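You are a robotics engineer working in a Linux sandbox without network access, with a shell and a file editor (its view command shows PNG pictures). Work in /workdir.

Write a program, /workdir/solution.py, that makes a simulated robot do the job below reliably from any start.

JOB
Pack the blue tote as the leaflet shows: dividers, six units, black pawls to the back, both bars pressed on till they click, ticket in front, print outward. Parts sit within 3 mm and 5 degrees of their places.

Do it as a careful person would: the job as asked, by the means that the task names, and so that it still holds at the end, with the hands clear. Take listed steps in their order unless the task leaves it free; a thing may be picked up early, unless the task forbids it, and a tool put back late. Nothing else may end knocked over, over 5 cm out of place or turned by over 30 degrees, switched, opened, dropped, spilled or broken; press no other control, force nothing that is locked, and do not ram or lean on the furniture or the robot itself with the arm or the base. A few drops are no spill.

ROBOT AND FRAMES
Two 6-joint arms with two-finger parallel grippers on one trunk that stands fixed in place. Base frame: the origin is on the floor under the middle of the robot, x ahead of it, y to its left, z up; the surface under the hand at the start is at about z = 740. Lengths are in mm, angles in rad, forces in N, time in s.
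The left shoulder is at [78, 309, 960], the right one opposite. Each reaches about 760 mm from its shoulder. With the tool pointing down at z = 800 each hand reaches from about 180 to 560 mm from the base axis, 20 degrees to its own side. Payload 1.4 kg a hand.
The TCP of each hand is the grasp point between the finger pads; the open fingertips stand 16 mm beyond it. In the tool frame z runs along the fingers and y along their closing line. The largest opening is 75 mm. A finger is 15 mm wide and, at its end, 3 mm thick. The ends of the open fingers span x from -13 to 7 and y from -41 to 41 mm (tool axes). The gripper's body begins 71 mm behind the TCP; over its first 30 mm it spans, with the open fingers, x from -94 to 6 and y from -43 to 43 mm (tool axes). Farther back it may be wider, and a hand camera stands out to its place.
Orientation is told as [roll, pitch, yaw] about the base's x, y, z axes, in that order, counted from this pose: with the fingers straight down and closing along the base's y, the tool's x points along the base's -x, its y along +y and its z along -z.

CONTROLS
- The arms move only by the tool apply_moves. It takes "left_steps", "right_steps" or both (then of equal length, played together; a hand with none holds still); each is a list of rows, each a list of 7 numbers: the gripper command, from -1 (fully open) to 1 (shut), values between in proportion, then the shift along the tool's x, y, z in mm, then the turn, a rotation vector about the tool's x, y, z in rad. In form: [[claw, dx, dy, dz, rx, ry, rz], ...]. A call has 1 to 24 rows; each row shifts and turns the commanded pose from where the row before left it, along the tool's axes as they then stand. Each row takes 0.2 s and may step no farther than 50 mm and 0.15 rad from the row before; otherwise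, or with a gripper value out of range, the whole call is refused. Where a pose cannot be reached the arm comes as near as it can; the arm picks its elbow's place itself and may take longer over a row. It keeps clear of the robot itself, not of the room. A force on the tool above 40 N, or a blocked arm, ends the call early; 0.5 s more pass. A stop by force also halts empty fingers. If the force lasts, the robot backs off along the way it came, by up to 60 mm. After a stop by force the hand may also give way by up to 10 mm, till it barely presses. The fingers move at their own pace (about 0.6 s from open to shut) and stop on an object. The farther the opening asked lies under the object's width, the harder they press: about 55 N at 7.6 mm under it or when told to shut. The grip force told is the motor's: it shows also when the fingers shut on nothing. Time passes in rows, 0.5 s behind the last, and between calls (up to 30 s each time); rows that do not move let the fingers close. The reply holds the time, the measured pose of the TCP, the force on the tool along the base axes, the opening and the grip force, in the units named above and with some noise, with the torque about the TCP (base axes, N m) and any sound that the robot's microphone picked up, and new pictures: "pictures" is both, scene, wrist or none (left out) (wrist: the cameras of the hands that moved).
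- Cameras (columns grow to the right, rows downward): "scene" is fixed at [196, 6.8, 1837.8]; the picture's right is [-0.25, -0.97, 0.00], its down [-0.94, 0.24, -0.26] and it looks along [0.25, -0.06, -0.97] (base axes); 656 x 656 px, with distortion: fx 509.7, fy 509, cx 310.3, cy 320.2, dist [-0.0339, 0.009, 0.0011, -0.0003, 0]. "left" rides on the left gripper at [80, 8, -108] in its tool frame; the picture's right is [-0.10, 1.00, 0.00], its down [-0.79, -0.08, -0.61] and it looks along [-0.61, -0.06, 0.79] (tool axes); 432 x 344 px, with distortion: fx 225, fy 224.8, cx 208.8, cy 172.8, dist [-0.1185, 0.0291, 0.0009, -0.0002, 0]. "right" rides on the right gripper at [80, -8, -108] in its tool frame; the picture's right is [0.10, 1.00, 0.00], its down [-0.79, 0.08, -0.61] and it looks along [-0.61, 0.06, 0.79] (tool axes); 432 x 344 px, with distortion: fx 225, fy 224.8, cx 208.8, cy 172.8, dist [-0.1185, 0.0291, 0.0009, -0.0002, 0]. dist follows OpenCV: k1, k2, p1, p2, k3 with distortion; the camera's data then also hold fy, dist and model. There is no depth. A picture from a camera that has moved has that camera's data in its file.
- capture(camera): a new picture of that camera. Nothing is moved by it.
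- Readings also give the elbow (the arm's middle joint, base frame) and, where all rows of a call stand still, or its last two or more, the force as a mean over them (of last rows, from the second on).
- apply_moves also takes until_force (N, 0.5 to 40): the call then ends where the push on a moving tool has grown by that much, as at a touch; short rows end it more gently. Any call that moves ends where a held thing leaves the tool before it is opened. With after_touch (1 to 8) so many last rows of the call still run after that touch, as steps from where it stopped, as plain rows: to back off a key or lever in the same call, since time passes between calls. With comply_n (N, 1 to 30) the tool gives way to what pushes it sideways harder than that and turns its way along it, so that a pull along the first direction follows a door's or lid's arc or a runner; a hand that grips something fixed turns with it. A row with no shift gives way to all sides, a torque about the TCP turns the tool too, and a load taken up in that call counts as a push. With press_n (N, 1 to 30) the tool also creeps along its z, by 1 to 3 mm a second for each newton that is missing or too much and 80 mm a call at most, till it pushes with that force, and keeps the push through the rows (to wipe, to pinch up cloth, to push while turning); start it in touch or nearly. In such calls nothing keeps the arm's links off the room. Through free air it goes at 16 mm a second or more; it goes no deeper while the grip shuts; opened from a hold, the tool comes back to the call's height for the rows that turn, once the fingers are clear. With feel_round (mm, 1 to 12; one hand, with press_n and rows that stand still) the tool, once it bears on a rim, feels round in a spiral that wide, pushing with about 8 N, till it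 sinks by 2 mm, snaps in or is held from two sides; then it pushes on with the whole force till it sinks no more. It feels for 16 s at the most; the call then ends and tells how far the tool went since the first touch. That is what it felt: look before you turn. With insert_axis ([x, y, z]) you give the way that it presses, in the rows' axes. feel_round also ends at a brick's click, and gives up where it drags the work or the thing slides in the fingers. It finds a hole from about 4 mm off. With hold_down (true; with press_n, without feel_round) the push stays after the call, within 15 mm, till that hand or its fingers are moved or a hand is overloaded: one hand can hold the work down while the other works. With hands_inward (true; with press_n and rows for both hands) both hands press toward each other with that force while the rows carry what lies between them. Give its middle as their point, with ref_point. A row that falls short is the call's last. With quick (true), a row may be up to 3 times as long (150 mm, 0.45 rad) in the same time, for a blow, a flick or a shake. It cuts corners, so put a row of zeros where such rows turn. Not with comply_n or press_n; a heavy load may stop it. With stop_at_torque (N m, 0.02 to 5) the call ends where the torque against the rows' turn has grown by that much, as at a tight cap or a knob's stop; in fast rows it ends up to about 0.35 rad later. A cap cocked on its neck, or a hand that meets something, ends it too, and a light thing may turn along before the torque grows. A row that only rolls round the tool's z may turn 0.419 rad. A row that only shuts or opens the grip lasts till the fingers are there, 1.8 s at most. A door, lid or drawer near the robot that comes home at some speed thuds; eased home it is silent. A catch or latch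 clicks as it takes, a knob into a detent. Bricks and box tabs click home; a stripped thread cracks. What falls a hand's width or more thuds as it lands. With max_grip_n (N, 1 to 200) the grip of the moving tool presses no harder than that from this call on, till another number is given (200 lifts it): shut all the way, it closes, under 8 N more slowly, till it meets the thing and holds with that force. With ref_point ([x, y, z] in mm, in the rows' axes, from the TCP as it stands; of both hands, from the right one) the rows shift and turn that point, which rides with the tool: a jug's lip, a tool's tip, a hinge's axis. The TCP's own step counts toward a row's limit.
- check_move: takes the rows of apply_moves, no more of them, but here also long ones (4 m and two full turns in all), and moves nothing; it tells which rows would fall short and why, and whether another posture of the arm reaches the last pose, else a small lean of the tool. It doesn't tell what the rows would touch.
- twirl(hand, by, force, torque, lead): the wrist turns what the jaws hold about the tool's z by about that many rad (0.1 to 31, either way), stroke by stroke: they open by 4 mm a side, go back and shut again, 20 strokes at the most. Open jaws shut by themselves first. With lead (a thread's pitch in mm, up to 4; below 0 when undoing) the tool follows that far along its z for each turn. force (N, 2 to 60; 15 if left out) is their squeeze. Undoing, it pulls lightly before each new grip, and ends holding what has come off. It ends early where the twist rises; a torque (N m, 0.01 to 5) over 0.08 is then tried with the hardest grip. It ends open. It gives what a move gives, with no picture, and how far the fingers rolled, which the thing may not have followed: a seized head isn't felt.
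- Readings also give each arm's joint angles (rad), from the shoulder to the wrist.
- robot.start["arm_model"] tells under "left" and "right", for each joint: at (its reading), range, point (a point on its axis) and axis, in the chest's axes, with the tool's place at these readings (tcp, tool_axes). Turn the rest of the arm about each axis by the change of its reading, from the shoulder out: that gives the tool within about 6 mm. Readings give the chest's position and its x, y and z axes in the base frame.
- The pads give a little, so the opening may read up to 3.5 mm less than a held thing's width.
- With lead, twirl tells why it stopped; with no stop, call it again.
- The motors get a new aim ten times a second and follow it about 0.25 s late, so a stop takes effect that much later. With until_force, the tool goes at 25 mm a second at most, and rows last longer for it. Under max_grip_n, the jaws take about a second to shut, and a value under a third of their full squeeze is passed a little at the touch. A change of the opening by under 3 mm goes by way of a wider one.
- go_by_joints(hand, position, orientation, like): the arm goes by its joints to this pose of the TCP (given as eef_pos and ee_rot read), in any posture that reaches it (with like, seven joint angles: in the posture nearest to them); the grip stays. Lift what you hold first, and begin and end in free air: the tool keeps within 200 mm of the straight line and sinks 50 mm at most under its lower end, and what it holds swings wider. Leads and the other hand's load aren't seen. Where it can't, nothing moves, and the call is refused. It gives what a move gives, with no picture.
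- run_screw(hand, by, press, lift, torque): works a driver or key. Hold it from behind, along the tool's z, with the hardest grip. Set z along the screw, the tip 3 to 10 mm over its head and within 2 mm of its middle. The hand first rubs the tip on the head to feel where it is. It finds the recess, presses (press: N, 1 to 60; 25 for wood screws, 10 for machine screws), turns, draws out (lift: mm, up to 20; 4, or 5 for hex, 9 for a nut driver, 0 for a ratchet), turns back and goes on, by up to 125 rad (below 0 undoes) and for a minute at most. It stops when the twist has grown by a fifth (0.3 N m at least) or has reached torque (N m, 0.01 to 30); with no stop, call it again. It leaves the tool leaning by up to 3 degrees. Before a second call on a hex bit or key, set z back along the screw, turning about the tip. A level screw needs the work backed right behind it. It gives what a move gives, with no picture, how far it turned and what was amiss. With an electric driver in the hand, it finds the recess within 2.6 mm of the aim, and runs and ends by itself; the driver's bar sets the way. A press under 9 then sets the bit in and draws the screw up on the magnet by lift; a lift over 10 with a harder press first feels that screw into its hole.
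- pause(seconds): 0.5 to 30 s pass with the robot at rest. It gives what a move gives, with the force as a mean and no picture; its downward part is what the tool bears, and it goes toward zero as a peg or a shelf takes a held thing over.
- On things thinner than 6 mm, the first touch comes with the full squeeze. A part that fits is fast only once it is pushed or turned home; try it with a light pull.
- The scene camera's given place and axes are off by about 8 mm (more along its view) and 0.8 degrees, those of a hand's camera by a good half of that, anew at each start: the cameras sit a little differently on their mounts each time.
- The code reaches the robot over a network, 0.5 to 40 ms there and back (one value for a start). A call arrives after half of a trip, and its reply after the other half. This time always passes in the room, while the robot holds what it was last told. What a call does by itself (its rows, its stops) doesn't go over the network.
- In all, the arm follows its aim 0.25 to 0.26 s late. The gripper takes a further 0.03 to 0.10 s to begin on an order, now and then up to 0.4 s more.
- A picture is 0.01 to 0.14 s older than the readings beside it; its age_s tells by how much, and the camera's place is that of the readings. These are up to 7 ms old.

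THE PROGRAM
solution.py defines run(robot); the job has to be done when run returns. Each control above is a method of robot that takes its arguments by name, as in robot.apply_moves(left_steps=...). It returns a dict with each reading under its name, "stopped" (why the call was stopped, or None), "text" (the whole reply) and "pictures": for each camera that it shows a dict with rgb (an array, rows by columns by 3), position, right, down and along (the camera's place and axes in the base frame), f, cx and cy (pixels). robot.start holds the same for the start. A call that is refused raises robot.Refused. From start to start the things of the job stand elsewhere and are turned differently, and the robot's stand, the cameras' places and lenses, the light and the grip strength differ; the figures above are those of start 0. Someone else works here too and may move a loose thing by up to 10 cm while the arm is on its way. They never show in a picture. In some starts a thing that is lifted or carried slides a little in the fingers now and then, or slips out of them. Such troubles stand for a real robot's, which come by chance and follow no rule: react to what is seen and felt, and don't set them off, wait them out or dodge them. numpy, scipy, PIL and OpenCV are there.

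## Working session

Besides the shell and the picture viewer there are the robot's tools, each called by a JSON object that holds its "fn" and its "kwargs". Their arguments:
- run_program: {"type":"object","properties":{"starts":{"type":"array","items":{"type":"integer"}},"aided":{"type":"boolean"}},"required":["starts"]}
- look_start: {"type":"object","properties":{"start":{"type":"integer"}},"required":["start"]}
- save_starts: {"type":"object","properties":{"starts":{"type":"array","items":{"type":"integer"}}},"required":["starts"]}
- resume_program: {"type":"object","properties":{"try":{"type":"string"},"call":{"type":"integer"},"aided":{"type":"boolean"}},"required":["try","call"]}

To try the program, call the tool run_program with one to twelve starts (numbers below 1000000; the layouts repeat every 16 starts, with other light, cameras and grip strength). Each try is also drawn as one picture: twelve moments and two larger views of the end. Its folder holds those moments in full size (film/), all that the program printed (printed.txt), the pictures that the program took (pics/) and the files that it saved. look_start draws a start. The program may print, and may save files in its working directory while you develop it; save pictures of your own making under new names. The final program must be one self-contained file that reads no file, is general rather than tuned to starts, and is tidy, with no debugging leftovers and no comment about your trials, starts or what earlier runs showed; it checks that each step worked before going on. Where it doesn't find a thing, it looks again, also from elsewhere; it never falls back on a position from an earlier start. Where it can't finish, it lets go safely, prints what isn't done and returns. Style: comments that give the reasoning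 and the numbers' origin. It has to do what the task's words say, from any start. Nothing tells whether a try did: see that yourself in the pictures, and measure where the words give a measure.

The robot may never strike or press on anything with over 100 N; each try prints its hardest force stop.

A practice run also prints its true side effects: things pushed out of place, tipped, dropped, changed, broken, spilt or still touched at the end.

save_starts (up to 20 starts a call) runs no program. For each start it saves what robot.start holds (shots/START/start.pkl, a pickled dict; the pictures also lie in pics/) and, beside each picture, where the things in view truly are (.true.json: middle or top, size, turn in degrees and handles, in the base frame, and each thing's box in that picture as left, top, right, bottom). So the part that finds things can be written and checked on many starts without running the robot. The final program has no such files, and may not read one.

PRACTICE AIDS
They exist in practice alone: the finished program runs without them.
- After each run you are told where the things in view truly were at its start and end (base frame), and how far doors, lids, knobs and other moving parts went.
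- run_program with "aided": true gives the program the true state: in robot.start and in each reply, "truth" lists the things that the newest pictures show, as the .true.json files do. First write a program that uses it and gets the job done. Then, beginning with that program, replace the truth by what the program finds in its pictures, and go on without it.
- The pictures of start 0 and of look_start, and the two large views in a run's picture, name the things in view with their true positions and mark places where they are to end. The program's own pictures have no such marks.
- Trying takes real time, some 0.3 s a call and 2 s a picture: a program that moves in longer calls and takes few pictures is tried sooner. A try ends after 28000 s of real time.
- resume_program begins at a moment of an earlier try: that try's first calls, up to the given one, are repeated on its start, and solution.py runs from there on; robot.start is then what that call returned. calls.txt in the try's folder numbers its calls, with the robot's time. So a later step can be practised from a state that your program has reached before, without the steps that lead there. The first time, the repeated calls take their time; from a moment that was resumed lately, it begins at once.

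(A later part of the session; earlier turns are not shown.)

View /workdir/v/a.png

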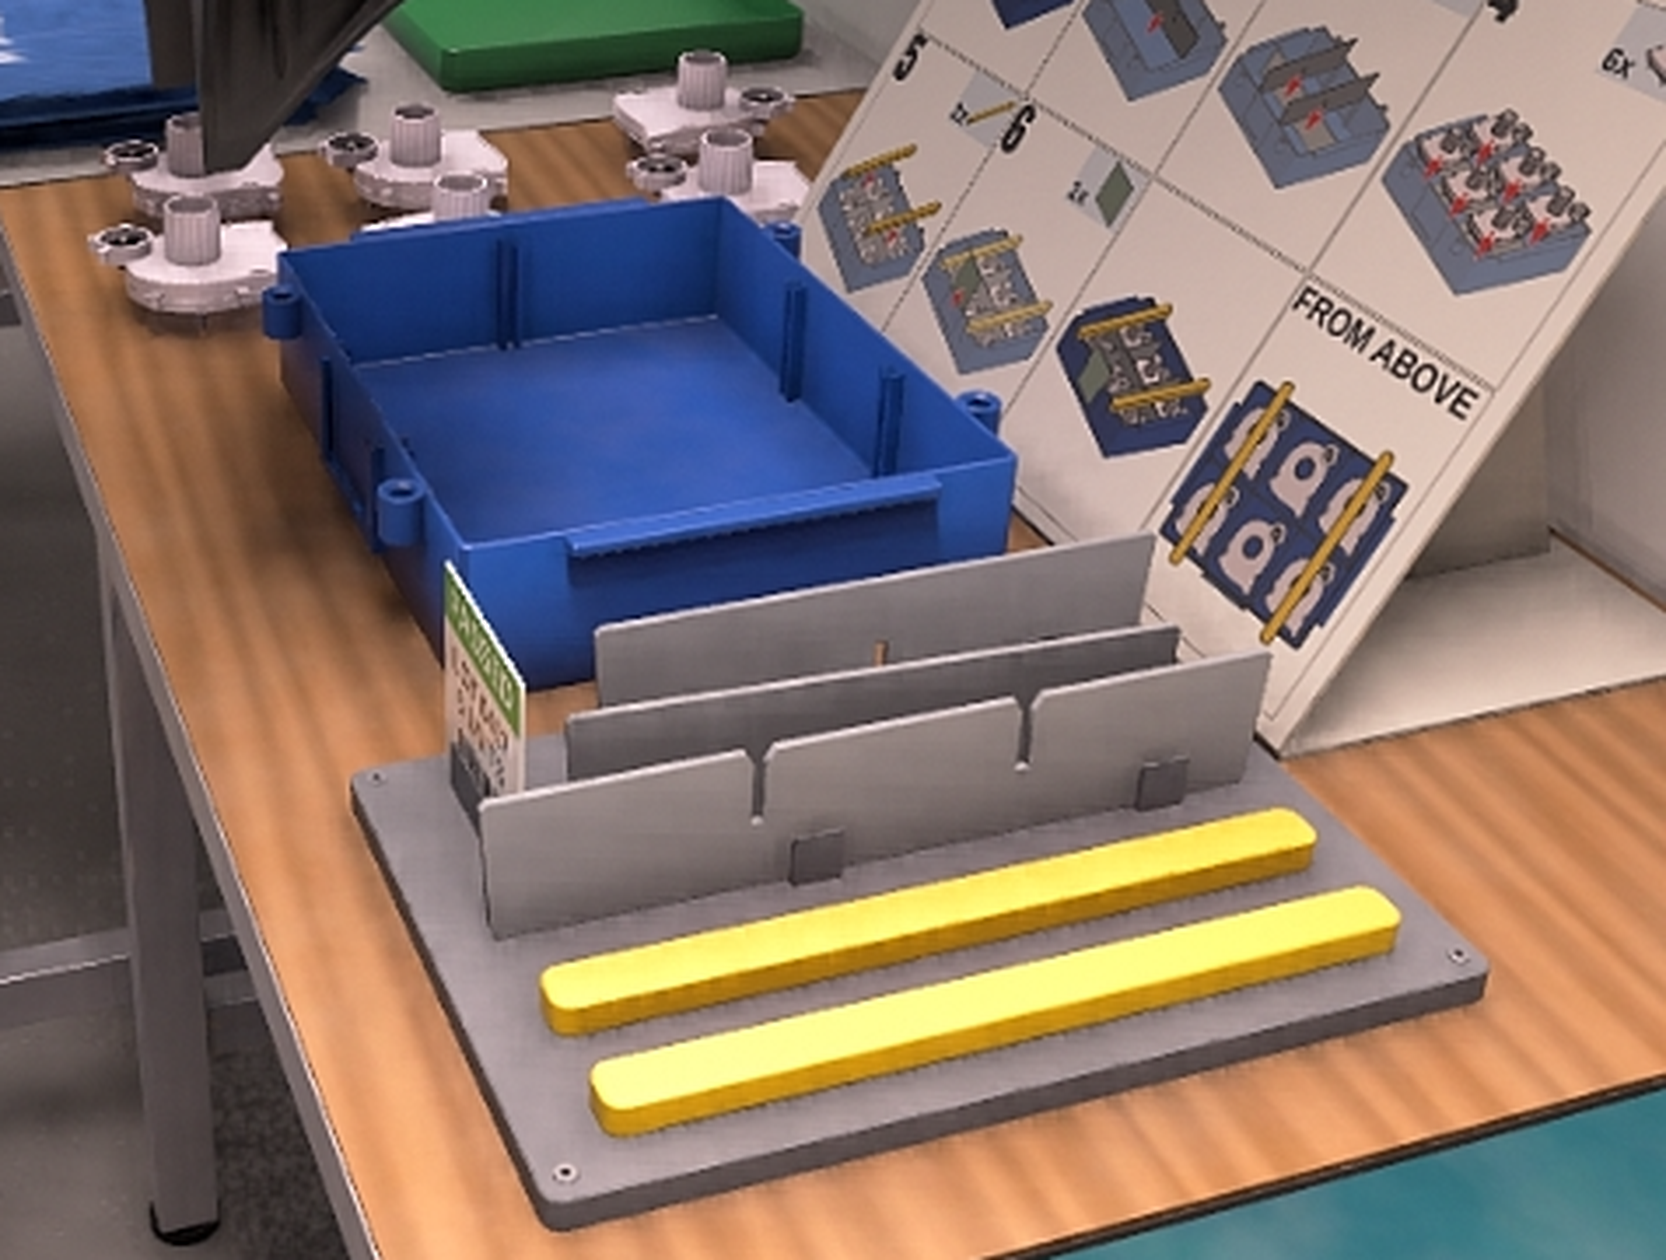

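{"fn": "look_start", "kwargs": {"start": 2}}

```text
clock: 0.0
left_eef_pos: [302.5, 138.5, 968.5]
left_ee_rot: [-0.021, -0.01, -0.017]
left_ft_force: [-0.6, -0.5, 0.1]
left_moment: [0.0, -0.03, 0.0]
left_gripper_width: 74.9
left_finger_force: 0.1
left_joint angles: [0.508, 0.201, 0.0, 1.649, 1.272, 1.557, 0.492]
left_elbow: [122.8, 264.5, 1221.5]
right_eef_pos: [311.2, -117.0, 966.6]
right_ee_rot: [0.01, -0.002, 0.016]
right_ft_force: [-0.5, -0.2, 0.7]
right_moment: [0.02, -0.02, -0.01]
right_gripper_width: 74.9
right_finger_force: 0.0
right_joint angles: [0.553, 0.284, 0.0, 1.553, 1.297, 1.564, 0.538]
right_elbow: [139.1, -250.3, 1215.2]
chest position: [0.0, -0.1, 960.0]
chest axes: [[1.0, 0.0, 0.0], [0.0, 1.0, 0.0], [0.0, 0.0, 1.0]]
pictures: runs/002_start2/pics/000_scene.png, runs/002_start2/pics/000_right.png, runs/002_start2/pics/000_left.png
```

View /workdir/runs/002_start2/pics/000_scene.png

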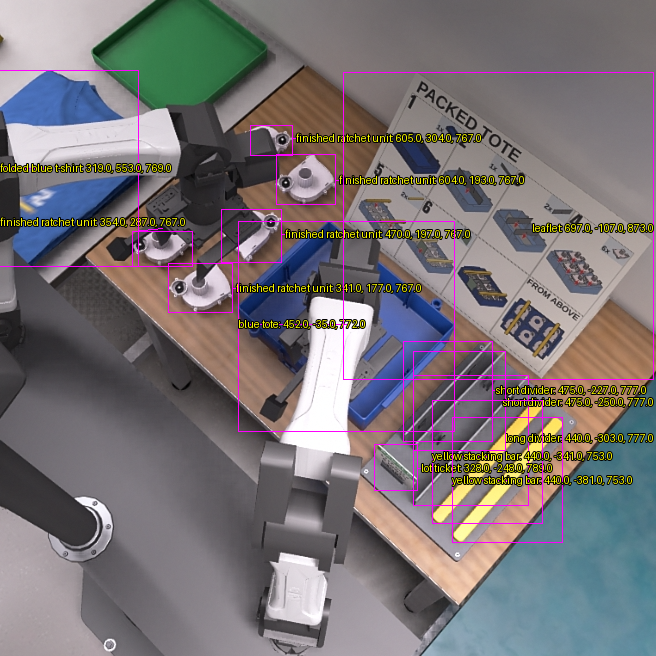

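```bash
cd /workdir; mkdir -p dev; cat > dev/k0.py <<'E'
import pickle, numpy as np
from scipy.spatial.transform import Rotation as Ro
np.set_printoptions(precision=3,suppress=True,linewidth=160)
def zero_model(m):
    idx=[0,1,3,4,5,6]
    at=np.array(m['at'])[idx]; P=np.array(m['point'],float)[idx]; A=np.array(m['axis'],float)[idx]
    A/=np.linalg.norm(A,axis=1)[:,None]
    tcp=np.array(m['tcp'],float); R=np.array(m['tool_axes']).T
    for i in range(6):
        r=Ro.from_rotvec(-A[i]*at[i]).as_matrix()
        for j in range(i+1,6):
            P[j]=P[i]+r@(P[j]-P[i]); A[j]=r@A[j]
        tcp=P[i]+r@(tcp-P[i]); R=r@R
    return P,A,tcp,R
for i in (0,1,5):
  s=pickle.load(open(f'shots/{i}/start.pkl','rb'))
  for h in ('left','right'):
    P,A,t,R=zero_model(s['arm_model'][h])
    if i==0: print(h); print(np.c_[P,A]); print(t); print(R)
    else: print(t,R[:,2])
for i in range(16):
  s=pickle.load(open(f'shots/{i}/start.pkl','rb'))
  for h in ('left','right'):
    p=s['pictures'][h]
    R=Ro.from_euler('xyz',s[h+'_ee_rot']).as_matrix()@np.diag([-1,1,-1])
    print(i,h,R.T@(p['position']-np.array(s[h+'_eef_pos'])),R.T@p['right'],R.T@p['along'],p['f'],p['cx'],p['cy'],p['fy'],p['dist']) if i<5 else None
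E
python3 dev/k0.py
```

```text
left
[[ 60.    300.    -40.9     0.      0.     -1.   ]
 [ 79.99  300.013  -0.      0.      1.      0.   ]
 [ 80.058 299.962 263.961   0.      1.     -0.   ]
 [ 20.036 299.98  508.903   0.      1.     -0.   ]
 [-19.441 300.002 582.932  -1.     -0.      0.   ]
 [ 20.026 264.715 582.959  -0.      1.      0.   ]]
[ 64.034 133.718 582.906]
[[ 1.  0.  0.]
 [ 0. -0. -1.]
 [-0.  1. -0.]]
right
[[  60.    -300.     -40.9      0.       0.       1.   ]
 [  79.948 -299.985    0.       0.       1.       0.   ]
 [  80.004 -299.937  264.019    0.       1.       0.   ]
 [  19.989 -300.031  509.03     0.       1.       0.   ]
 [ -19.504 -300.051  583.115    1.       0.       0.   ]
 [  20.021 -264.832  583.112   -0.       1.       0.   ]]
[  64.013 -133.781  583.1  ]
[[ 1.  0. -0.]
 [ 0. -0.  1.]
 [-0. -1.  0.]]
[ 64.059 133.732 582.997] [-0. -1.  0.]
[  63.914 -133.7    582.963] [-0.  1. -0.]
[ 63.994 133.722 583.022] [ 0. -1.  0.]
[  64.063 -133.638  583.057] [-0.  1. -0.]
0 left [  79.312    8.317 -107.824] [-0.097  0.995 -0.002] [-0.609 -0.058  0.791] 225.0 208.8 172.8 224.8 [-0.118  0.029  0.001 -0.     0.   ]
0 right [  80.498   -8.013 -107.755] [0.097 0.995 0.   ] [-0.609  0.059  0.791] 225.0 208.8 172.8 224.8 [-0.118  0.029  0.001 -0.     0.   ]
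1 left [  79.122    8.148 -107.565] [-0.098  0.995 -0.001] [-0.609 -0.059  0.791] 225.0 208.8 172.8 224.8 [-0.118  0.029  0.001 -0.     0.   ]
1 right [  80.74    -7.9   -107.704] [ 0.096  0.995 -0.001] [-0.609  0.06   0.791] 225.0 208.8 172.8 224.8 [-0.118  0.029  0.001 -0.     0.   ]
2 left [  80.402    7.063 -107.381] [-0.096  0.995 -0.   ] [-0.61  -0.059  0.79 ] 225.0 208.8 172.8 224.8 [-0.118  0.029  0.001 -0.     0.   ]
2 right [  79.136   -7.756 -107.641] [0.099 0.995 0.   ] [-0.609  0.061  0.791] 225.0 208.8 172.8 224.8 [-0.118  0.029  0.001 -0.     0.   ]
3 left [  79.225    8.191 -107.673] [-0.099  0.995  0.002] [-0.609 -0.062  0.791] 225.0 208.8 172.8 224.8 [-0.118  0.029  0.001 -0.     0.   ]
3 right [  80.075   -7.634 -107.516] [0.097 0.995 0.001] [-0.61   0.058  0.79 ] 225.0 208.8 172.8 224.8 [-0.118  0.029  0.001 -0.     0.   ]
4 left [  79.07     7.462 -107.535] [-0.098  0.995  0.001] [-0.609 -0.061  0.791] 225.0 208.8 172.8 224.8 [-0.118  0.029  0.001 -0.     0.   ]
4 right [  77.368   -6.82  -103.717] [0.096 0.995 0.002] [-0.61   0.058  0.79 ] 225.0 208.8 172.8 224.8 [-0.118  0.029  0.001 -0.     0.   ]
```

```bash
cd /workdir; cat > dev/kin.py <<'E'
import numpy as np
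from scipy.spatial.transform import Rotation as Ro
def rv(v): return Ro.from_rotvec(v).as_matrix()
def rx(a): return rv([a,0,0])
def ry(a): return rv([0,a,0])
def rz(a): return rv([0,0,a])
DOWN=np.diag([-1.,1,-1])
SG={'left':1,'right':-1}
def ik(h,p,R):
    s=SG[h]
    W=p-166.3*R[:,2]-44*R[:,0]
    w=W-np.array([60,300*s,960.])
    az=np.arctan2(w[1],w[0]); e=np.array([np.cos(az),np.sin(az),0]); n=np.array([-e[1],e[0],0])
    z=R[:,2]; side=np.arcsin(z@n)
    pit=np.arctan2(z@e,z[2])%(2*np.pi)
    r=w@e-20-74*np.sin(pit); hh=w[2]-74*np.cos(pit)
    D=np.hypot(r,hh); L1,L2=264.,252.24
    c=np.clip((D*D-L1*L1-L2*L2)/(2*L1*L2),-1,1); b=np.arccos(c)
    q2=np.arctan2(r,hh)-np.arctan2(L2*np.sin(b),L1+L2*np.cos(b))
    q3=b+np.arctan2(60,245); q4=pit-q2-q3
    x0=np.cos(pit)*e-np.sin(pit)*np.array([0,0,1.])
    roll=np.arctan2(np.cross(x0,R[:,0])@z,x0@R[:,0])
    return np.array([-s*az,q2,q3,q4,np.pi/2+s*side,s*roll]),D
def fk(h,q):
    s=SG[h]
    P=np.array([[60,300*s,0],[80,300*s,0],[80,300*s,264],[20,300*s,509],[20,300*s,583],[20,300*s,583.]]);P[:,2]+=960
    A=np.array([[0,0,-s],[0,1,0],[0,1,0],[0,1,0],[-s,0,0],[0,1,0.]])
    p=np.array([64,133.7*s,1543.]);R=np.array([[1,0,0],[0,0,-s],[0,s,0.]])
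    for i in range(5,-1,-1):
        r=rv(A[i]*q[i]);p=P[i]+r@(p-P[i]);R=r@R
    return p,R
if __name__=='__main__':
    import pickle
    np.set_printoptions(precision=3,suppress=True,linewidth=160)
    for i in (0,2):
        s=pickle.load(open(f'shots/{i}/start.pkl','rb'))
        for h in SG:
            q=np.array(s[h+'_joint angles'])[[0,1,3,4,5,6]]
            p,R=fk(h,q); print(p,s[h+'_eef_pos'],Ro.from_matrix(R@DOWN).as_euler('xyz'),s[h+'_ee_rot']); print(q,ik(h,p,R))
E
python3 dev/kin.py
```

```text
[281.077 431.082 966.5  ] [281.1, 431.2, 966.3] [-0.007  0.016  0.014] [-0.009, 0.016, 0.014]
[-0.461  0.108  1.768  1.283  1.571 -0.447] (array([-0.461,  0.108,  1.768,  1.283,  1.571,  0.447]), np.float64(372.8830179350242))
[ 240.108 -486.204  963.235] [240.1, -485.7, 963.2] [ 0.008  0.003 -0.017] [0.009, 0.004, -0.016]
[-0.698  0.084  1.805  1.26   1.566 -0.681] (array([-0.698,  0.084,  1.805,  1.26 ,  1.566,  0.681]), np.float64(366.2181604370606))
[302.75  138.439 968.131] [302.5, 138.5, 968.5] [-0.021 -0.011 -0.016] [-0.021, -0.01, -0.017]
[0.508 0.201 1.649 1.272 1.557 0.492] (array([ 0.508,  0.201,  1.649,  1.272,  1.557, -0.492]), np.float64(393.44384127916794))
[ 311.501 -116.94   966.436] [311.2, -117.0, 966.6] [ 0.01  -0.003  0.015] [0.01, -0.002, 0.016]
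[0.553 0.284 1.553 1.297 1.564 0.538] (array([ 0.553,  0.284,  1.553,  1.297,  1.564, -0.538]), np.float64(409.02077548242147))
```

```bash
cd /workdir/dev; sed -i 's/np.pi\/2+s\*side,s\*roll/np.pi\/2+s*side,-s*roll/' kin.py; cat > r1.py <<'E'
from kin import *
np.set_printoptions(precision=2,suppress=True,linewidth=160)
for h in SG:
    q=np.array([.3,.5,1.2,.8,1.2,.7]); print(ik(h,*fk(h,q)))
def best(h,p,yaw,Dmax=495):
    # lean about closing axis; positive: fingers point toward tool -x (forward at yaw 0)
    out=[]
    for y in yaw:
      for l in sorted(range(-80,81,2),key=abs):
        R=rz(np.radians(y))@ry(-np.radians(l))@DOWN
        q,D=ik(h,np.array(p,float),R)
        if D<Dmax and abs(q[3])<1.5 and abs(q[5])<2.02 and abs(q[4]-1.57)<1.5: out.append((y,l));break
    return out
for tx,ty in [(552,-85),(552,-35),(552,15),(552,65),(502,65),(452,-35),(402,115)]:
    print('tote',tx,ty)
    for off in (0,-45,-90): print('  long R',off,best('right',(tx,ty+off,850),[90,-90]),best('right',(tx,ty+off,790),[90,-90]))
    for off in (0,-50): print('  short R',off,best('right',(tx+off,ty+44,850),[0]),best('right',(tx+off,ty+44,790),[0]))
    for off in (0,-60): print('  bar R',off,best('right',(tx+off,ty+88,820),[0]),'L',best('left',(tx+off,ty+88,820),[0]))
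    for cx in (52,-52):
        for cy in (88,0,-88):
            print('  cell',cx,cy,'L',best('left',(tx+cx,ty+cy,800),[0,-30,-60]),'R',best('right',(tx+cx,ty+cy,800),[0,30,60]))
for p in [(814,222),(748,194),(715,391),(687,137),(600,200)]:
    print(p,best('left',(*p,785),[0,-10]),best('left',(*p,785),[0,-10],512))
E
python3 r1.py
```

```text
(array([0.3, 0.5, 1.2, 0.8, 1.2, 0.7]), np.float64(457.95479838357875))
(array([0.3, 0.5, 1.2, 0.8, 1.2, 0.7]), np.float64(457.95479838357875))
tote 552 -85
  long R 0 [(90, 38), (-90, -18)] [(90, 28), (-90, -8)]
  long R -45 [(90, 30), (-90, -10)] [(90, 20), (-90, 0)]
  long R -90 [(90, 24), (-90, -2)] [(90, 10), (-90, 0)]
  short R 0 [(0, 26)] [(0, 24)]
  short R -50 [(0, 16)] [(0, 12)]
  bar R 0 [(0, 32)] L [(0, 30)]
  bar R -60 [(0, 18)] L [(0, 18)]
  cell 52 88 L [(0, 42), (-30, 38), (-60, 42)] R [(0, 42), (30, 38), (60, 44)]
  cell 52 0 L [(0, 60), (-30, 50), (-60, 54)] R [(0, 30), (30, 30), (60, 34)]
  cell 52 -88 L [(-30, 70), (-60, 76)] R [(0, 24), (30, 24), (60, 28)]
  cell -52 88 L [(0, 18), (-30, 16), (-60, 18)] R [(0, 18), (30, 18), (60, 18)]
  cell -52 0 L [(0, 36), (-30, 30), (-60, 30)] R [(0, 6), (30, 8), (60, 6)]
  cell -52 -88 L [(0, 62), (-30, 46), (-60, 46)] R [(0, 0), (30, 0), (60, 0)]
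tote 552 -35
  long R 0 [(90, 44), (-90, -26)] [(90, 38), (-90, -20)]
  long R -45 [(90, 38), (-90, -18)] [(90, 30), (-90, -10)]
  long R -90 [(90, 32), (-90, -10)] [(90, 20), (-90, 0)]
  short R 0 [(0, 34)] [(0, 32)]
  short R -50 [(0, 24)] [(0, 20)]
  bar R 0 [(0, 40)] L [(0, 24)]
  bar R -60 [(0, 28)] L [(0, 10)]
  cell 52 88 L [(0, 34), (-30, 32), (-60, 38)] R [(0, 52), (30, 46), (60, 50)]
  cell 52 0 L [(0, 48), (-30, 42), (-60, 48)] R [(0, 36), (30, 34), (60, 40)]
  cell 52 -88 L [(0, 74), (-30, 58), (-60, 62)] R [(0, 28), (30, 26), (60, 32)]
  cell -52 88 L [(0, 10), (-30, 10), (-60, 10)] R [(0, 28), (30, 24), (60, 26)]
  cell -52 0 L [(0, 24), (-30, 22), (-60, 22)] R [(0, 12), (30, 12), (60, 12)]
  cell -52 -88 L [(0, 46), (-30, 36), (-60, 36)] R [(0, 2), (30, 4), (60, 2)]
tote 552 15
  long R 0 [(90, 50), (-90, -34)] [(90, 46), (-90, -30)]
  long R -45 [(90, 44), (-90, -26)] [(90, 38), (-90, -20)]
  long R -90 [(90, 38), (-90, -20)] [(90, 30), (-90, -10)]
  short R 0 [(0, 44)] [(0, 40)]
  short R -50 [(0, 34)] [(0, 30)]
  bar R 0 [(0, 52)] L [(0, 18)]
  bar R -60 [(0, 40)] L [(0, 4)]
  cell 52 88 L [(0, 28), (-30, 28), (-60, 34)] R [(0, 66), (30, 54), (60, 58)]
  cell 52 0 L [(0, 40), (-30, 36), (-60, 42)] R [(0, 44), (30, 40), (60, 44)]
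  cell 52 -88 L [(0, 56), (-30, 48), (-60, 52)] R [(0, 32), (30, 30), (60, 36)]
  cell -52 88 L [(0, 4), (-30, 6), (-60, 4)] R [(0, 40), (30, 32), (60, 34)]
  cell -52 0 L [(0, 16), (-30, 16), (-60, 16)] R [(0, 20), (30, 20), (60, 20)]
  cell -52 -88 L [(0, 32), (-30, 28), (-60, 28)] R [(0, 8), (30, 8), (60, 8)]
tote 552 65
  long R 0 [(90, 58)] [(90, 56)]
  long R -45 [(90, 52), (-90, -36)] [(90, 48), (-90, -32)]
  long R -90 [(90, 46), (-90, -28)] [(90, 40), (-90, -22)]
  short R 0 [(0, 56)] [(0, 54)]
  short R -50 [(0, 44)] [(0, 42)]
  bar R 0 [(0, 68)] L [(0, 14)]
  bar R -60 [(0, 54)] L [(0, 0)]
  cell 52 88 L [(0, 24), (-30, 24), (-60, 30)] R [(30, 64), (60, 68)]
  cell 52 0 L [(0, 32), (-30, 32), (-60, 36)] R [(0, 54), (30, 46), (60, 52)]
  cell 52 -88 L [(0, 46), (-30, 40), (-60, 46)] R [(0, 38), (30, 36), (60, 40)]
  cell -52 88 L [(0, 0), (-30, 0), (-60, 0)] R [(0, 56), (30, 42), (60, 42)]
  cell -52 0 L [(0, 8), (-30, 10), (-60, 8)] R [(0, 30), (30, 26), (60, 28)]
  cell -52 -88 L [(0, 22), (-30, 20), (-60, 22)] R [(0, 14), (30, 14), (60, 14)]
tote 502 65
  long R 0 [(90, 40)] [(90, 36)]
  long R -45 [(90, 32)] [(90, 26)]
  long R -90 [(90, 22), (-90, -8)] [(90, 16), (-90, -8)]
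  short R 0 [(0, 44)] [(0, 42)]
  short R -50 [(0, 34)] [(0, 30)]
  bar R 0 [(0, 56)] L [(0, 2)]
  bar R -60 [(0, 44)] L [(0, 0)]
  cell 52 88 L [(0, 14), (-30, 14), (-60, 14)] R [(0, 68), (30, 52), (60, 54)]
  cell 52 0 L [(0, 22), (-30, 20), (-60, 22)] R [(0, 42), (30, 36), (60, 38)]
  cell 52 -88 L [(0, 34), (-30, 30), (-60, 32)] R [(0, 28), (30, 24), (60, 28)]
  cell -52 88 L [(0, 0), (-30, 0), (-60, 0)] R [(0, 44), (30, 34), (60, 32)]
  cell -52 0 L [(0, 0), (-30, 0), (-60, 0)] R [(0, 20), (30, 18), (60, 18)]
  cell -52 -88 L [(0, 10), (-30, 12), (-60, 12)] R [(0, 2), (30, 4), (60, 4)]
tote 452 -35
  long R 0 [(90, 2), (-90, -14)] [(90, 0), (-90, -14)]
  long R -45 [(90, 0), (-90, 0)] [(90, 0), (-90, 0)]
  long R -90 [(90, 0), (-90, 0)] [(90, 0), (-90, 0)]
  short R 0 [(0, 12)] [(0, 8)]
  short R -50 [(0, 0)] [(0, 0)]
  bar R 0 [(0, 18)] L [(0, 0)]
  bar R -60 [(0, 4)] L [(0, 0)]
  cell 52 88 L [(0, 12), (-30, 12), (-60, 12)] R [(0, 30), (30, 26), (60, 26)]
  cell 52 0 L [(0, 26), (-30, 22), (-60, 24)] R [(0, 14), (30, 14), (60, 14)]
  cell 52 -88 L [(0, 46), (-30, 36), (-60, 38)] R [(0, 4), (30, 4), (60, 2)]
  cell -52 88 L [(0, 0), (-30, 0), (-60, 0)] R [(0, 6), (30, 8), (60, 8)]
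  cell -52 0 L [(0, 2), (-30, 4), (-60, 4)] R [(0, 0), (30, 0), (60, 0)]
  cell -52 -88 L [(0, 24), (-30, 20), (-60, 20)] R [(0, 0), (30, 0), (60, 0)]
tote 402 115
  long R 0 [(90, 24)] [(90, 20)]
  long R -45 [(90, 14)] [(90, 10)]
  long R -90 [(90, 2)] [(90, 0)]
  short R 0 [(0, 42)] [(0, 38)]
  short R -50 [(0, 32)] [(0, 26)]
  bar R 0 [(0, 58)] L [(0, 0)]
  bar R -60 [(0, 50)] L [(0, 0)]
  cell 52 88 L [(0, 0), (-30, 0), (-60, 0)] R [(0, 66), (30, 46), (60, 42)]
  cell 52 0 L [(0, 0), (-30, 0), (-60, 0)] R [(0, 34), (30, 26), (60, 26)]
  cell 52 -88 L [(0, 4), (-30, 4), (-60, 4)] R [(0, 12), (30, 12), (60, 12)]
  cell -52 88 L [(0, 0), (-30, 0), (-60, 0)] R [(0, 48), (30, 32), (60, 28)]
  cell -52 0 L [(0, 0), (-30, 0), (-60, 0)] R [(0, 10), (30, 10), (60, 12)]
  cell -52 -88 L [(0, 0), (-30, 0), (-60, 0)] R [(0, 0), (30, 0), (60, 0)]
(814, 222) [] []
(748, 194) [(0, 60), (-10, 60)] [(0, 54), (-10, 54)]
(715, 391) [(0, 48), (-10, 50)] [(0, 44), (-10, 46)]
(687, 137) [(0, 46), (-10, 44)] [(0, 42), (-10, 40)]
(600, 200) [(0, 20), (-10, 20)] [(0, 16), (-10, 16)]
```

```bash
cd /workdir; cat > dev/exp_head.py <<'E'
import pickle, os, time
class Bot:
    def __init__(s,robot):
        s.r=robot; s.log=[('start',{},robot.start)]; s.last=robot.start
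        s.cmd={h:s.read(h) for h in SG}; s.g={h:-1. for h in SG}
    def read(s,h):
        return np.array(s.last[h+'_eef_pos'],float), Ro.from_euler('xyz',s.last[h+'_ee_rot']).as_matrix()@DOWN
    def call(s,name,**k):
        r=getattr(s.r,name)(**k); s.log.append((name,dict(k,cmd=dict(s.cmd)),r))
        if 'left_eef_pos' in r: s.last=r
        return r
    def rows(s,h,p,R,step=40,astep=.12):
        p0,R0=s.cmd[h]; w=Ro.from_matrix(R0.T@R).as_rotvec()
        n=int(max(1,np.ceil(np.linalg.norm(p-p0)/step),np.ceil(np.linalg.norm(w)/astep)))
        out=[]
        for i in range(n):
            Ri=R0@rv(w*i/n); out.append([s.g[h],*(Ri.T@(p-p0)/n),*(w/n)])
        return [[float(x) for x in r] for r in out]
    def go(s,h,p,R,pic=None,step=40,**k):
        p=np.array(p,float); rows=s.rows(h,p,R,step); s.cmd[h]=(p,R)
        for i in range(0,len(rows),24):
            kk=dict(k); 
            r=s.call('apply_moves',**{h+'_steps':rows[i:i+24]},**kk)
        if pic:
            s.call('pause',seconds=.5)
            for c in pic: s.call('capture',camera=c)
        return r
    def err(s,h):
        p,R=s.read(h); return np.r_[p-s.cmd[h][0],np.degrees(Ro.from_matrix(R@s.cmd[h][1].T).as_rotvec())].round(1)
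    def save(s): pickle.dump(s.log,open('log.pkl','wb'))
def ori(yaw,lean=0): return rz(np.radians(yaw))@ry(-np.radians(lean))@DOWN
np.set_printoptions(precision=2,suppress=True,linewidth=160)
E
sed '/^if __name__/,$d' dev/kin.py > dev/kin_body.py
cat > dev/e1.py <<'E'
def run(robot):
    b=Bot(robot); print(os.getcwd(), os.path.exists('/workdir/dev/kin.py'))
    h='right'
    try:
        for i in range(3):
            r=b.go(h,*b.cmd[h]); print('still',b.err(h))
        print(r['text']); print(r.keys())
        b.go('left',[250,450,1000],ori(0)); print(b.err('left'))
        b.go(h,[400,-100,900],ori(0),pic=['right','scene']); print(b.err(h))
        print(b.log[-1][2]['text'], b.log[-1][2].keys())
        for i in range(2):
            r=b.go(h,*b.cmd[h]); print('still',b.err(h))
        for ax in range(3):
            for sg in (1,-1):
                o=[]
                for i in range(6):
                    p,R=b.cmd[h]; d=np.zeros(3); d[ax]=sg*2
                    b.go(h,p+d,R); o.append(b.err(h))
                print('axis',ax,sg); print(np.array(o))
        for p,y,l in [((400,-35,880),0,-20),((440,-35,900),0,-37),((380,-35,830),0,0),((450,-60,860),90,0),((450,-60,860),90,-30),((400,-280,880),0,-20),((400,-280,880),0,-37),((440,-280,880),80,0),((420,-260,880),-80,0),((290,-250,820),0,0),((470,-100,880),0,30)]:
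            b.go(h,p,ori(y,l),pic=['right']); print(p,y,l,b.err(h),b.last['right_ft_force'],b.last['stopped'])
        b.go(h,[300,-400,950],ori(0),pic=['scene'])
        h='left'
        for p,y,l in [((340,180,900),0,-30),((340,180,830),0,0),((400,200,840),0,-37),((400,200,840),-80,0),((400,200,840),80,0),((560,195,830),0,40),((450,30,900),0,40),((480,-20,930),-20,45)]:
            b.go(h,p,ori(y,l),pic=['left']); print(p,y,l,b.err(h),b.last['left_ft_force'],b.last['stopped'])
    finally: b.save()
E
cat dev/kin_body.py dev/exp_head.py dev/e1.py > solution.py
```

```text
(no output)
```

{"fn": "run_program", "kwargs": {"starts": [2]}}

```text
start 2: the program ran to its end; ended at 105 s after 106 calls; force stops 1, the hardest at 57 N; side effects: none; picture: runs/003_start2/film.png
truly, at the start (base frame, mm): long divider middle [440.0, -303.0, 777.0], turned 0.0 degrees; short divider middle [475.0, -227.0, 777.0], turned 0.0 degrees; short divider middle [475.0, -250.0, 777.0], turned -1.0 degrees; finished ratchet unit middle [341.0, 177.0, 767.0], turned -12.0 degrees; finished ratchet unit middle [354.0, 287.0, 767.0], turned -1.0 degrees; finished ratchet unit middle [470.0, 197.0, 767.0], turned -179.0 degrees; finished ratchet unit middle [472.0, 302.0, 767.0], turned -4.0 degrees; finished ratchet unit middle [604.0, 193.0, 767.0], turned -3.0 degrees; finished ratchet unit middle [605.0, 304.0, 767.0], turned 168.0 degrees; lot ticket middle [328.0, -248.0, 789.0], turned -90.0 degrees; yellow stacking bar middle [440.0, -341.0, 753.0], turned -90.0 degrees; yellow stacking bar middle [440.0, -381.0, 753.0], turned -90.0 degrees; blue tote middle [452.0, -35.0, 772.0], turned -90.0 degrees; leaflet middle [697.0, -107.0, 873.0],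 turned -89.0 degrees; folded blue t-shirt middle [319.0, 553.0, 769.0], turned -89.0 degrees
truly, at the end (base frame, mm): long divider middle [448.0, -305.0, 777.0], turned 0.0 degrees; short divider middle [475.0, -227.0, 777.0], turned 0.0 degrees; short divider middle [475.0, -250.0, 777.0], turned -1.0 degrees; finished ratchet unit middle [341.0, 177.0, 767.0], turned -12.0 degrees; finished ratchet unit middle [354.0, 287.0, 767.0], turned -1.0 degrees; finished ratchet unit middle [472.0, 302.0, 767.0], turned -4.0 degrees; finished ratchet unit middle [604.0, 193.0, 767.0], turned -3.0 degrees; finished ratchet unit middle [605.0, 304.0, 767.0], turned 168.0 degrees; lot ticket middle [328.0, -248.0, 789.0], turned -90.0 degrees; yellow stacking bar middle [440.0, -341.0, 753.0], turned -90.0 degrees; yellow stacking bar middle [440.0, -381.0, 753.0], turned -90.0 degrees; blue tote middle [451.0, -35.0, 772.0], turned -90.0 degrees; leaflet middle [697.0, -107.0, 873.0], turned -89.0 degrees; jack board middle [304.0, -767.0, 755.0], turned -90.0 degrees; jack board middle [370.0, -767.0, 755.0], turned -90.0 degrees; jack board middle [436.0, -767.0, 755.0], turned -90.0 degrees
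 0.1 -2.4  0.   0.7 -0.1]]
axis 1 1
[[ 0.4 -1.5 -2.7 -0.1  0.7  0. ]
 [ 0.2 -3.1 -2.7 -0.1  0.7  0. ]
 [-0.4 -3.7 -2.5 -0.1  0.8  0.2]
 [-1.  -4.6 -2.4 -0.1  0.8  0.2]
 [-1.7 -4.8 -2.5 -0.1  0.8  0.2]
 [-2.6 -4.8 -2.4 -0.1  0.8  0.3]]
axis 1 -1
[[-2.6 -2.8 -2.4 -0.1  0.7  0.3]
 [-2.5 -0.9 -2.4 -0.1  0.7  0.2]
 [-1.9  0.1 -2.2 -0.1  0.7  0.1]
 [-1.6  1.6 -2.2 -0.1  0.7  0. ]
 [-1.7  3.1 -2.3 -0.1  0.7  0. ]
 [-1.5  4.4 -2.5 -0.1  0.7 -0.1]]
axis 2 1
[[ -1.2   3.7  -4.7  -0.1   0.7  -0.2]
 [ -1.2   3.5  -6.6  -0.1   0.8  -0.2]
 [ -1.2   3.4  -8.6  -0.1   0.8  -0.2]
 [ -1.3   3.2 -10.4  -0.1   0.8  -0.2]
 [ -2.1   2.8 -12.   -0.3   1.   -0.2]
 [ -3.6   1.9 -13.7  -0.5   1.4  -0.2]]
axis 2 -1
[[ -3.7   1.8 -11.6  -0.5   1.4  -0.2]
 [ -3.5   1.9  -9.6  -0.4   1.4  -0.2]
 [ -3.4   1.9  -7.6  -0.4   1.3  -0.2]
 [ -3.4   1.9  -5.6  -0.4   1.3  -0.2]
 [ -3.4   1.8  -3.7  -0.4   1.3  -0.2]
 [ -2.9   2.6  -2.1  -0.3   1.1  -0.2]]
(400, -35, 880) 0 -20 [  7.3 -30.   15.5   0.7 -11.4   0.5] [-2.1, -2.3, -1.2] None
(440, -35, 900) 0 -37 [-32.8 -30.   -4.7   0.8 -28.4   0.4] [-2.2, -0.1, 0.1] None
(380, -35, 830) 0 0 [ -6.1 -29.7 -37.   -0.4 -23.8   0.8] [2.1, 1.8, -0.1] None
(450, -60, 860) 90 0 [-27.7 -31.8 -19.5  -0.1 -24.   -0.9] [1.0, -0.4, -1.6] None
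(450, -60, 860) 90 -30 [-23.4 -30.7  -1.1   1.2 -25.6  -0.2] [-3.3, -5.5, -0.4] None
(400, -280, 880) 0 -20 [-30.1 -31.1 -32.4  -0.5 -23.8   1.1] [3.6, -0.4, -0.2] None
(400, -280, 880) 0 -37 [-28.7 -30.1 -26.    0.  -26.7   0.7] [-5.0, -0.6, 0.1] None
(440, -280, 880) 80 0 [-34.2 -29.7 -15.   -0.7 -24.3  -0.8] [2.2, 0.9, 0.6] None
(420, -260, 880) -80 0 [-30.2 -28.3 -24.2  -0.6 -24.1   0.9] [3.8, 0.3, -0.2] None
(290, -250, 820) 0 0 [ 63.8 -26.   -0.1   8.5 -31.1 -25.4] [-1.0, 0.3, 1.1] None
(470, -100, 880) 0 30 [  42.8 -130.1  109.6    9.6  -29.8  -26.3] [-3.5, -1.3, -1.5] None
(340, 180, 900) 0 -30 [ 14.1  25.6  -4.4  -0.5 -10.3  -0.4] [-4.9, 1.5, -0.4] None
(340, 180, 830) 0 0 [-2.5 28.4  4.2  0.  -1.7  0.1] [3.7, -1.1, 0.0] None
(400, 200, 840) 0 -37 [ 15.6  21.1  -4.7   0.3 -19.1   0.7] [-7.6, 0.1, -0.8] None
(400, 200, 840) -80 0 [-14.5  29.7   4.1   1.8  -8.4   1.9] [3.4, -0.1, -0.6] None
(400, 200, 840) 80 0 [-15.1  26.8   3.9   1.8  -8.4  -0.5] [3.2, 0.4, -0.1] None
(560, 195, 830) 0 40 [-20.   31.1  38.8   0.9  -9.5   2.2] [-2.6, 1.0, 0.8] None
(450, 30, 900) 0 40 [-24.6  26.8  -2.5   1.6  -8.4  -0.6] [0.0, -0.5, -2.7] None
(480, -20, 930) -20 45 [-27.4  35.4  16.    1.7  -9.5   2.3] [-2.2, 1.7, -0.9] None
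```

```bash
cd /workdir/runs/003_start2; ls . ; ls pics | head -8; head -62 printed.txt; head -5 calls.txt; python3 -c "
import pickle
L=pickle.load(open('log.pkl','rb'))
for i,(n,k,r) in enumerate(L):
    if n=='apply_moves' and (i<10 or i>46):
        t=r['text'].split('\n'); ex=[x for x in t if not x.startswith(('left_','right_','chest','clock'))]
        if ex: print(i,ex)
"
```

```text
calls.txt
film
film.png
log.pkl
pics
printed.txt
solution.py
000_left.json
000_left.png
000_right.json
000_right.png
000_scene.json
000_scene.png
008_right.json
008_right.png
/workdir/runs/003_start2 True
still [0.  0.1 0.  0.  0.  0. ]
still [0.  0.1 0.  0.  0.  0. ]
still [0.  0.1 0.  0.  0.  0. ]
clock: 2.2
left_eef_pos: [302.4, 138.3, 968.5]
left_ee_rot: [-0.021, -0.01, -0.017]
left_ft_force: [0.2, -0.9, -1.2]
left_mean force: [0.04, 0.19, 0.14]
left_moment: [0.03, 0.06, -0.02]
left_gripper_width: 74.9
left_finger_force: 0.1
left_joint angles: [0.51, 0.201, 0.0, 1.649, 1.272, 1.557, 0.492]
left_elbow: [122.8, 264.5, 1221.5]
right_eef_pos: [311.2, -116.9, 966.6]
right_ee_rot: [0.01, -0.002, 0.016]
right_ft_force: [-0.4, -0.1, -0.6]
right_mean force: [-0.08, 0.1, 0.03]
right_moment: [0.01, -0.01, 0.03]
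right_gripper_width: 74.9
right_finger_force: 0.1
right_joint angles: [0.553, 0.284, 0.0, 1.553, 1.297, 1.564, 0.538]
right_elbow: [139.1, -250.3, 1215.2]
right joints allow a turn about the tool's z of: [1.571, -2.793]
chest position: [0.0, -0.1, 960.0]
chest axes: [[1.0, 0.0, 0.0], [0.0, 1.0, 0.0], [0.0, 0.0, 1.0]]
dict_keys(['stopped', 'text', 'clock', 'left_eef_pos', 'left_ee_rot', 'left_ft_force', 'left_mean force', 'left_moment', 'left_gripper_width', 'left_finger_force', 'left_joint angles', 'left_elbow', 'right_eef_pos', 'right_ee_rot', 'right_ft_force', 'right_mean force', 'right_moment', 'right_gripper_width', 'right_finger_force', 'right_joint angles', 'right_elbow', "right joints allow a turn about the tool's z of", 'chest position', 'chest axes', 'pictures'])
[ 1.6 -1.  -1.7  0.7 -1.2  1.8]
[-7.7 -2.6  3.5 -0.1  0.8 -0.4]
taken dict_keys(['stopped', 'text', 'taken', 'pictures'])
still [-7.6 -2.6  3.6 -0.1  0.8 -0.4]
still [-7.5 -2.6  3.6 -0.1  0.8 -0.4]
axis 0 1
[[-7.2 -1.6  5.5  0.1  0.4 -0.4]
 [-6.2  0.   5.   0.2  0.2 -0.4]
 [-5.   1.5  5.2  0.4 -0.2 -0.3]
 [-4.3  1.1  4.2  0.4 -0.2 -0.3]
 [-3.   2.6  4.8  0.6 -0.6 -0.3]
 [-2.8  2.7  3.9  0.7 -0.7 -0.3]]
axis 0 -1
[[-0.5  2.5  3.9  0.7 -0.7 -0.3]
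 [ 1.4  2.5  3.8  0.7 -0.7 -0.3]
 [ 3.1  2.7  3.8  0.7 -0.8 -0.2]
 [ 2.4  1.8  1.4  0.4 -0.2 -0.2]
 [ 1.3  0.6 -1.1  0.1  0.3 -0.1]
 [ 1.3  0.1 -2.4  0.   0.7 -0.1]]
axis 1 1
[[ 0.4 -1.5 -2.7 -0.1  0.7  0. ]
 [ 0.2 -3.1 -2.7 -0.1  0.7  0. ]
 [-0.4 -3.7 -2.5 -0.1  0.8  0.2]
 [-1.  -4.6 -2.4 -0.1  0.8  0.2]
 [-1.7 -4.8 -2.5 -0.1  0.8  0.2]
 [-2.6 -4.8 -2.4 -0.1  0.8  0.3]]
axis 1 -1
[[-2.6 -2.8 -2.4 -0.1  0.7  0.3]
 [-2.5 -0.9 -2.4 -0.1  0.7  0.2]
 [-1.9  0.1 -2.2 -0.1  0.7  0.1]
 [-1.6  1.6 -2.2 -0.1  0.7  0. ]
 [-1.7  3.1 -2.3 -0.1  0.7  0. ]
 [-1.5  4.4 -2.5 -0.1  0.7 -0.1]]
axis 2 1
[[ -1.2   3.7  -4.7  -0.1   0.7  -0.2]
1 0.8 s apply_moves
2 1.5 s apply_moves
3 2.2 s apply_moves
4 4.4 s apply_moves
5 5.5 s apply_moves
1 ["right joints allow a turn about the tool's z of: [1.571, -2.793]"]
2 ["right joints allow a turn about the tool's z of: [1.571, -2.793]"]
3 ["right joints allow a turn about the tool's z of: [1.571, -2.793]"]
4 ["left joints allow a turn about the tool's z of: [1.396, -2.793]"]
5 ["right joints allow a turn about the tool's z of: [1.571, -2.618]"]
9 ["right joints allow a turn about the tool's z of: [1.571, -2.618]"]
47 ['right hand out of reach, approached as far as the arm can: row 2 (row 2: joint 4 at its end (1 is at the shoulder); short by 8.0 mm and 0.035 rad)', "right joints allow a turn about the tool's z of: [1.571, -0.175]"]
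50 ['right hand out of reach, approached as far as the arm can: row 1 (row 1: joint 4 at its end (1 is at the shoulder); short by 15.0 mm and 0.105 rad)', "right joints allow a turn about the tool's z of: [1.571, -0.175]"]
53 ["right joints allow a turn about the tool's z of: [1.396, -2.793]"]
56 ["right joints allow a turn about the tool's z of: [3.142, -1.047]"]
59 ["right joints allow a turn about the tool's z of: [2.793, -1.396]"]
62 ["right joints allow a turn about the tool's z of: [2.094, -2.094]"]
65 ["right joints allow a turn about the tool's z of: [2.094, -2.094]"]
68 ["right joints allow a turn about the tool's z of: [3.491, -0.698]"]
71 ["right joints allow a turn about the tool's z of: [0.698, -3.491]"]
74 ["right joints allow a turn about the tool's z of: [1.571, -2.793]", 'stops so far: 1, the hardest at 57 N', 'stopped in row 11 (right hand): the force on the tool passed its limit at 57 N (the readings are from after the stop); the commanded pose is now the measured one']
77 ["right joints allow a turn about the tool's z of: [1.396, -2.618]", 'stops so far: 1, the hardest at 57 N']
80 ["right joints allow a turn about the tool's z of: [2.618, -1.92]", 'stops so far: 1, the hardest at 57 N']
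83 ['left hand out of reach, approached as far as the arm can: row 8 (row 8: joint 4 at its end (1 is at the shoulder); short by 27.0 mm and 0.052 rad)', "left joints allow a turn about the tool's z of: [2.269, -1.745]", 'stops so far: 1, the hardest at 57 N']
86 ["left joints allow a turn about the tool's z of: [2.443, -1.745]", 'stops so far: 1, the hardest at 57 N']
89 ['left hand out of reach, approached as far as the arm can: row 6 (row 6: joint 4 at its end (1 is at the shoulder); short by 11.0 mm and 0.105 rad)', "left joints allow a turn about the tool's z of: [2.269, -1.92]", 'stops so far: 1, the hardest at 57 N']
92 ["left joints allow a turn about the tool's z of: [1.047, -3.316]", 'stops so far: 1, the hardest at 57 N']
95 ["left joints allow a turn about the tool's z of: [3.84, -0.524]", 'stops so far: 1, the hardest at 57 N']
98 ["left joints allow a turn about the tool's z of: [2.269, -1.92]", 'stops so far: 1, the hardest at 57 N']
101 ["left joints allow a turn about the tool's z of: [2.618, -1.396]", 'stops so far: 1, the hardest at 57 N']
104 ["left joints allow a turn about the tool's z of: [2.269, -1.92]", 'stops so far: 1, the hardest at 57 N']
```

```bash
cd /workdir; cat > dev/mont.py <<'E'
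import sys
from PIL import Image, ImageDraw
def mont(files,out,cols=3,sc=1.5,rot=True):
    ims=[Image.open(f).convert('RGB') for f in files]
    w,h=int(432*sc),int(344*sc); rows=(len(ims)+cols-1)//cols
    W=Image.new('RGB',(w*cols,h*rows))
    for i,(f,im) in enumerate(zip(files,ims)):
        if rot and im.size[0]==432: im=im.rotate(180)
        k=min(w/im.size[0],h/im.size[1]); im=im.resize((int(im.size[0]*k),int(im.size[1]*k)),Image.LANCZOS)
        ImageDraw.Draw(im).text((3,3),f.split('/')[-1],fill=(255,255,0))
        W.paste(im,((i%cols)*w,(i//cols)*h))
    W.save(out)
if __name__=='__main__':
    mont(sys.argv[3:],'/workdir/v/a.png',int(sys.argv[1]),float(sys.argv[2]))
E
cd runs/003_start2/pics; ls *.png | tr '\n' ' '; python3 /workdir/dev/mont.py 3 1.5 008_right.png 049_right.png 055_right.png 058_right.png 064_right.png 070_right.png 085_left.png 088_left.png 103_left.png
```

```text
000_left.png 000_right.png 000_scene.png 008_right.png 009_scene.png 055_right.png 059_right.png 062_right.png 066_right.png 069_right.png 073_right.png 076_right.png 080_right.png 084_right.png 088_right.png 091_right.png 095_scene.png 098_left.png 102_left.png 105_left.png 109_left.png 113_left.png 117_left.png 120_left.png 123_left.png Traceback (most recent call last):
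  File "/workdir/dev/mont.py", line 14, in <module>
    mont(sys.argv[3:],'/workdir/v/a.png',int(sys.argv[1]),float(sys.argv[2]))
    ~~~~^^^^^^^^^^^^^^^^^^^^^^^^^^^^^^^^^^^^^^^^^^^^^^^^^^^^^^^^^^^^^^^^^^^^^
  File "/workdir/dev/mont.py", line 4, in mont
    ims=[Image.open(f).convert('RGB') for f in files]
         ~~~~~~~~~~^^^
    fp = builtins.open(filename, "rb")
FileNotFoundError: [Errno 2] No such file or directory: '049_right.png'
```

```bash
cd /workdir/runs/003_start2/pics; python3 /workdir/dev/mont.py 3 1.5 008_right.png 055_right.png 062_right.png 066_right.png 073_right.png 080_right.png 102_left.png 105_left.png 120_left.png
```

```text
(no output)
```

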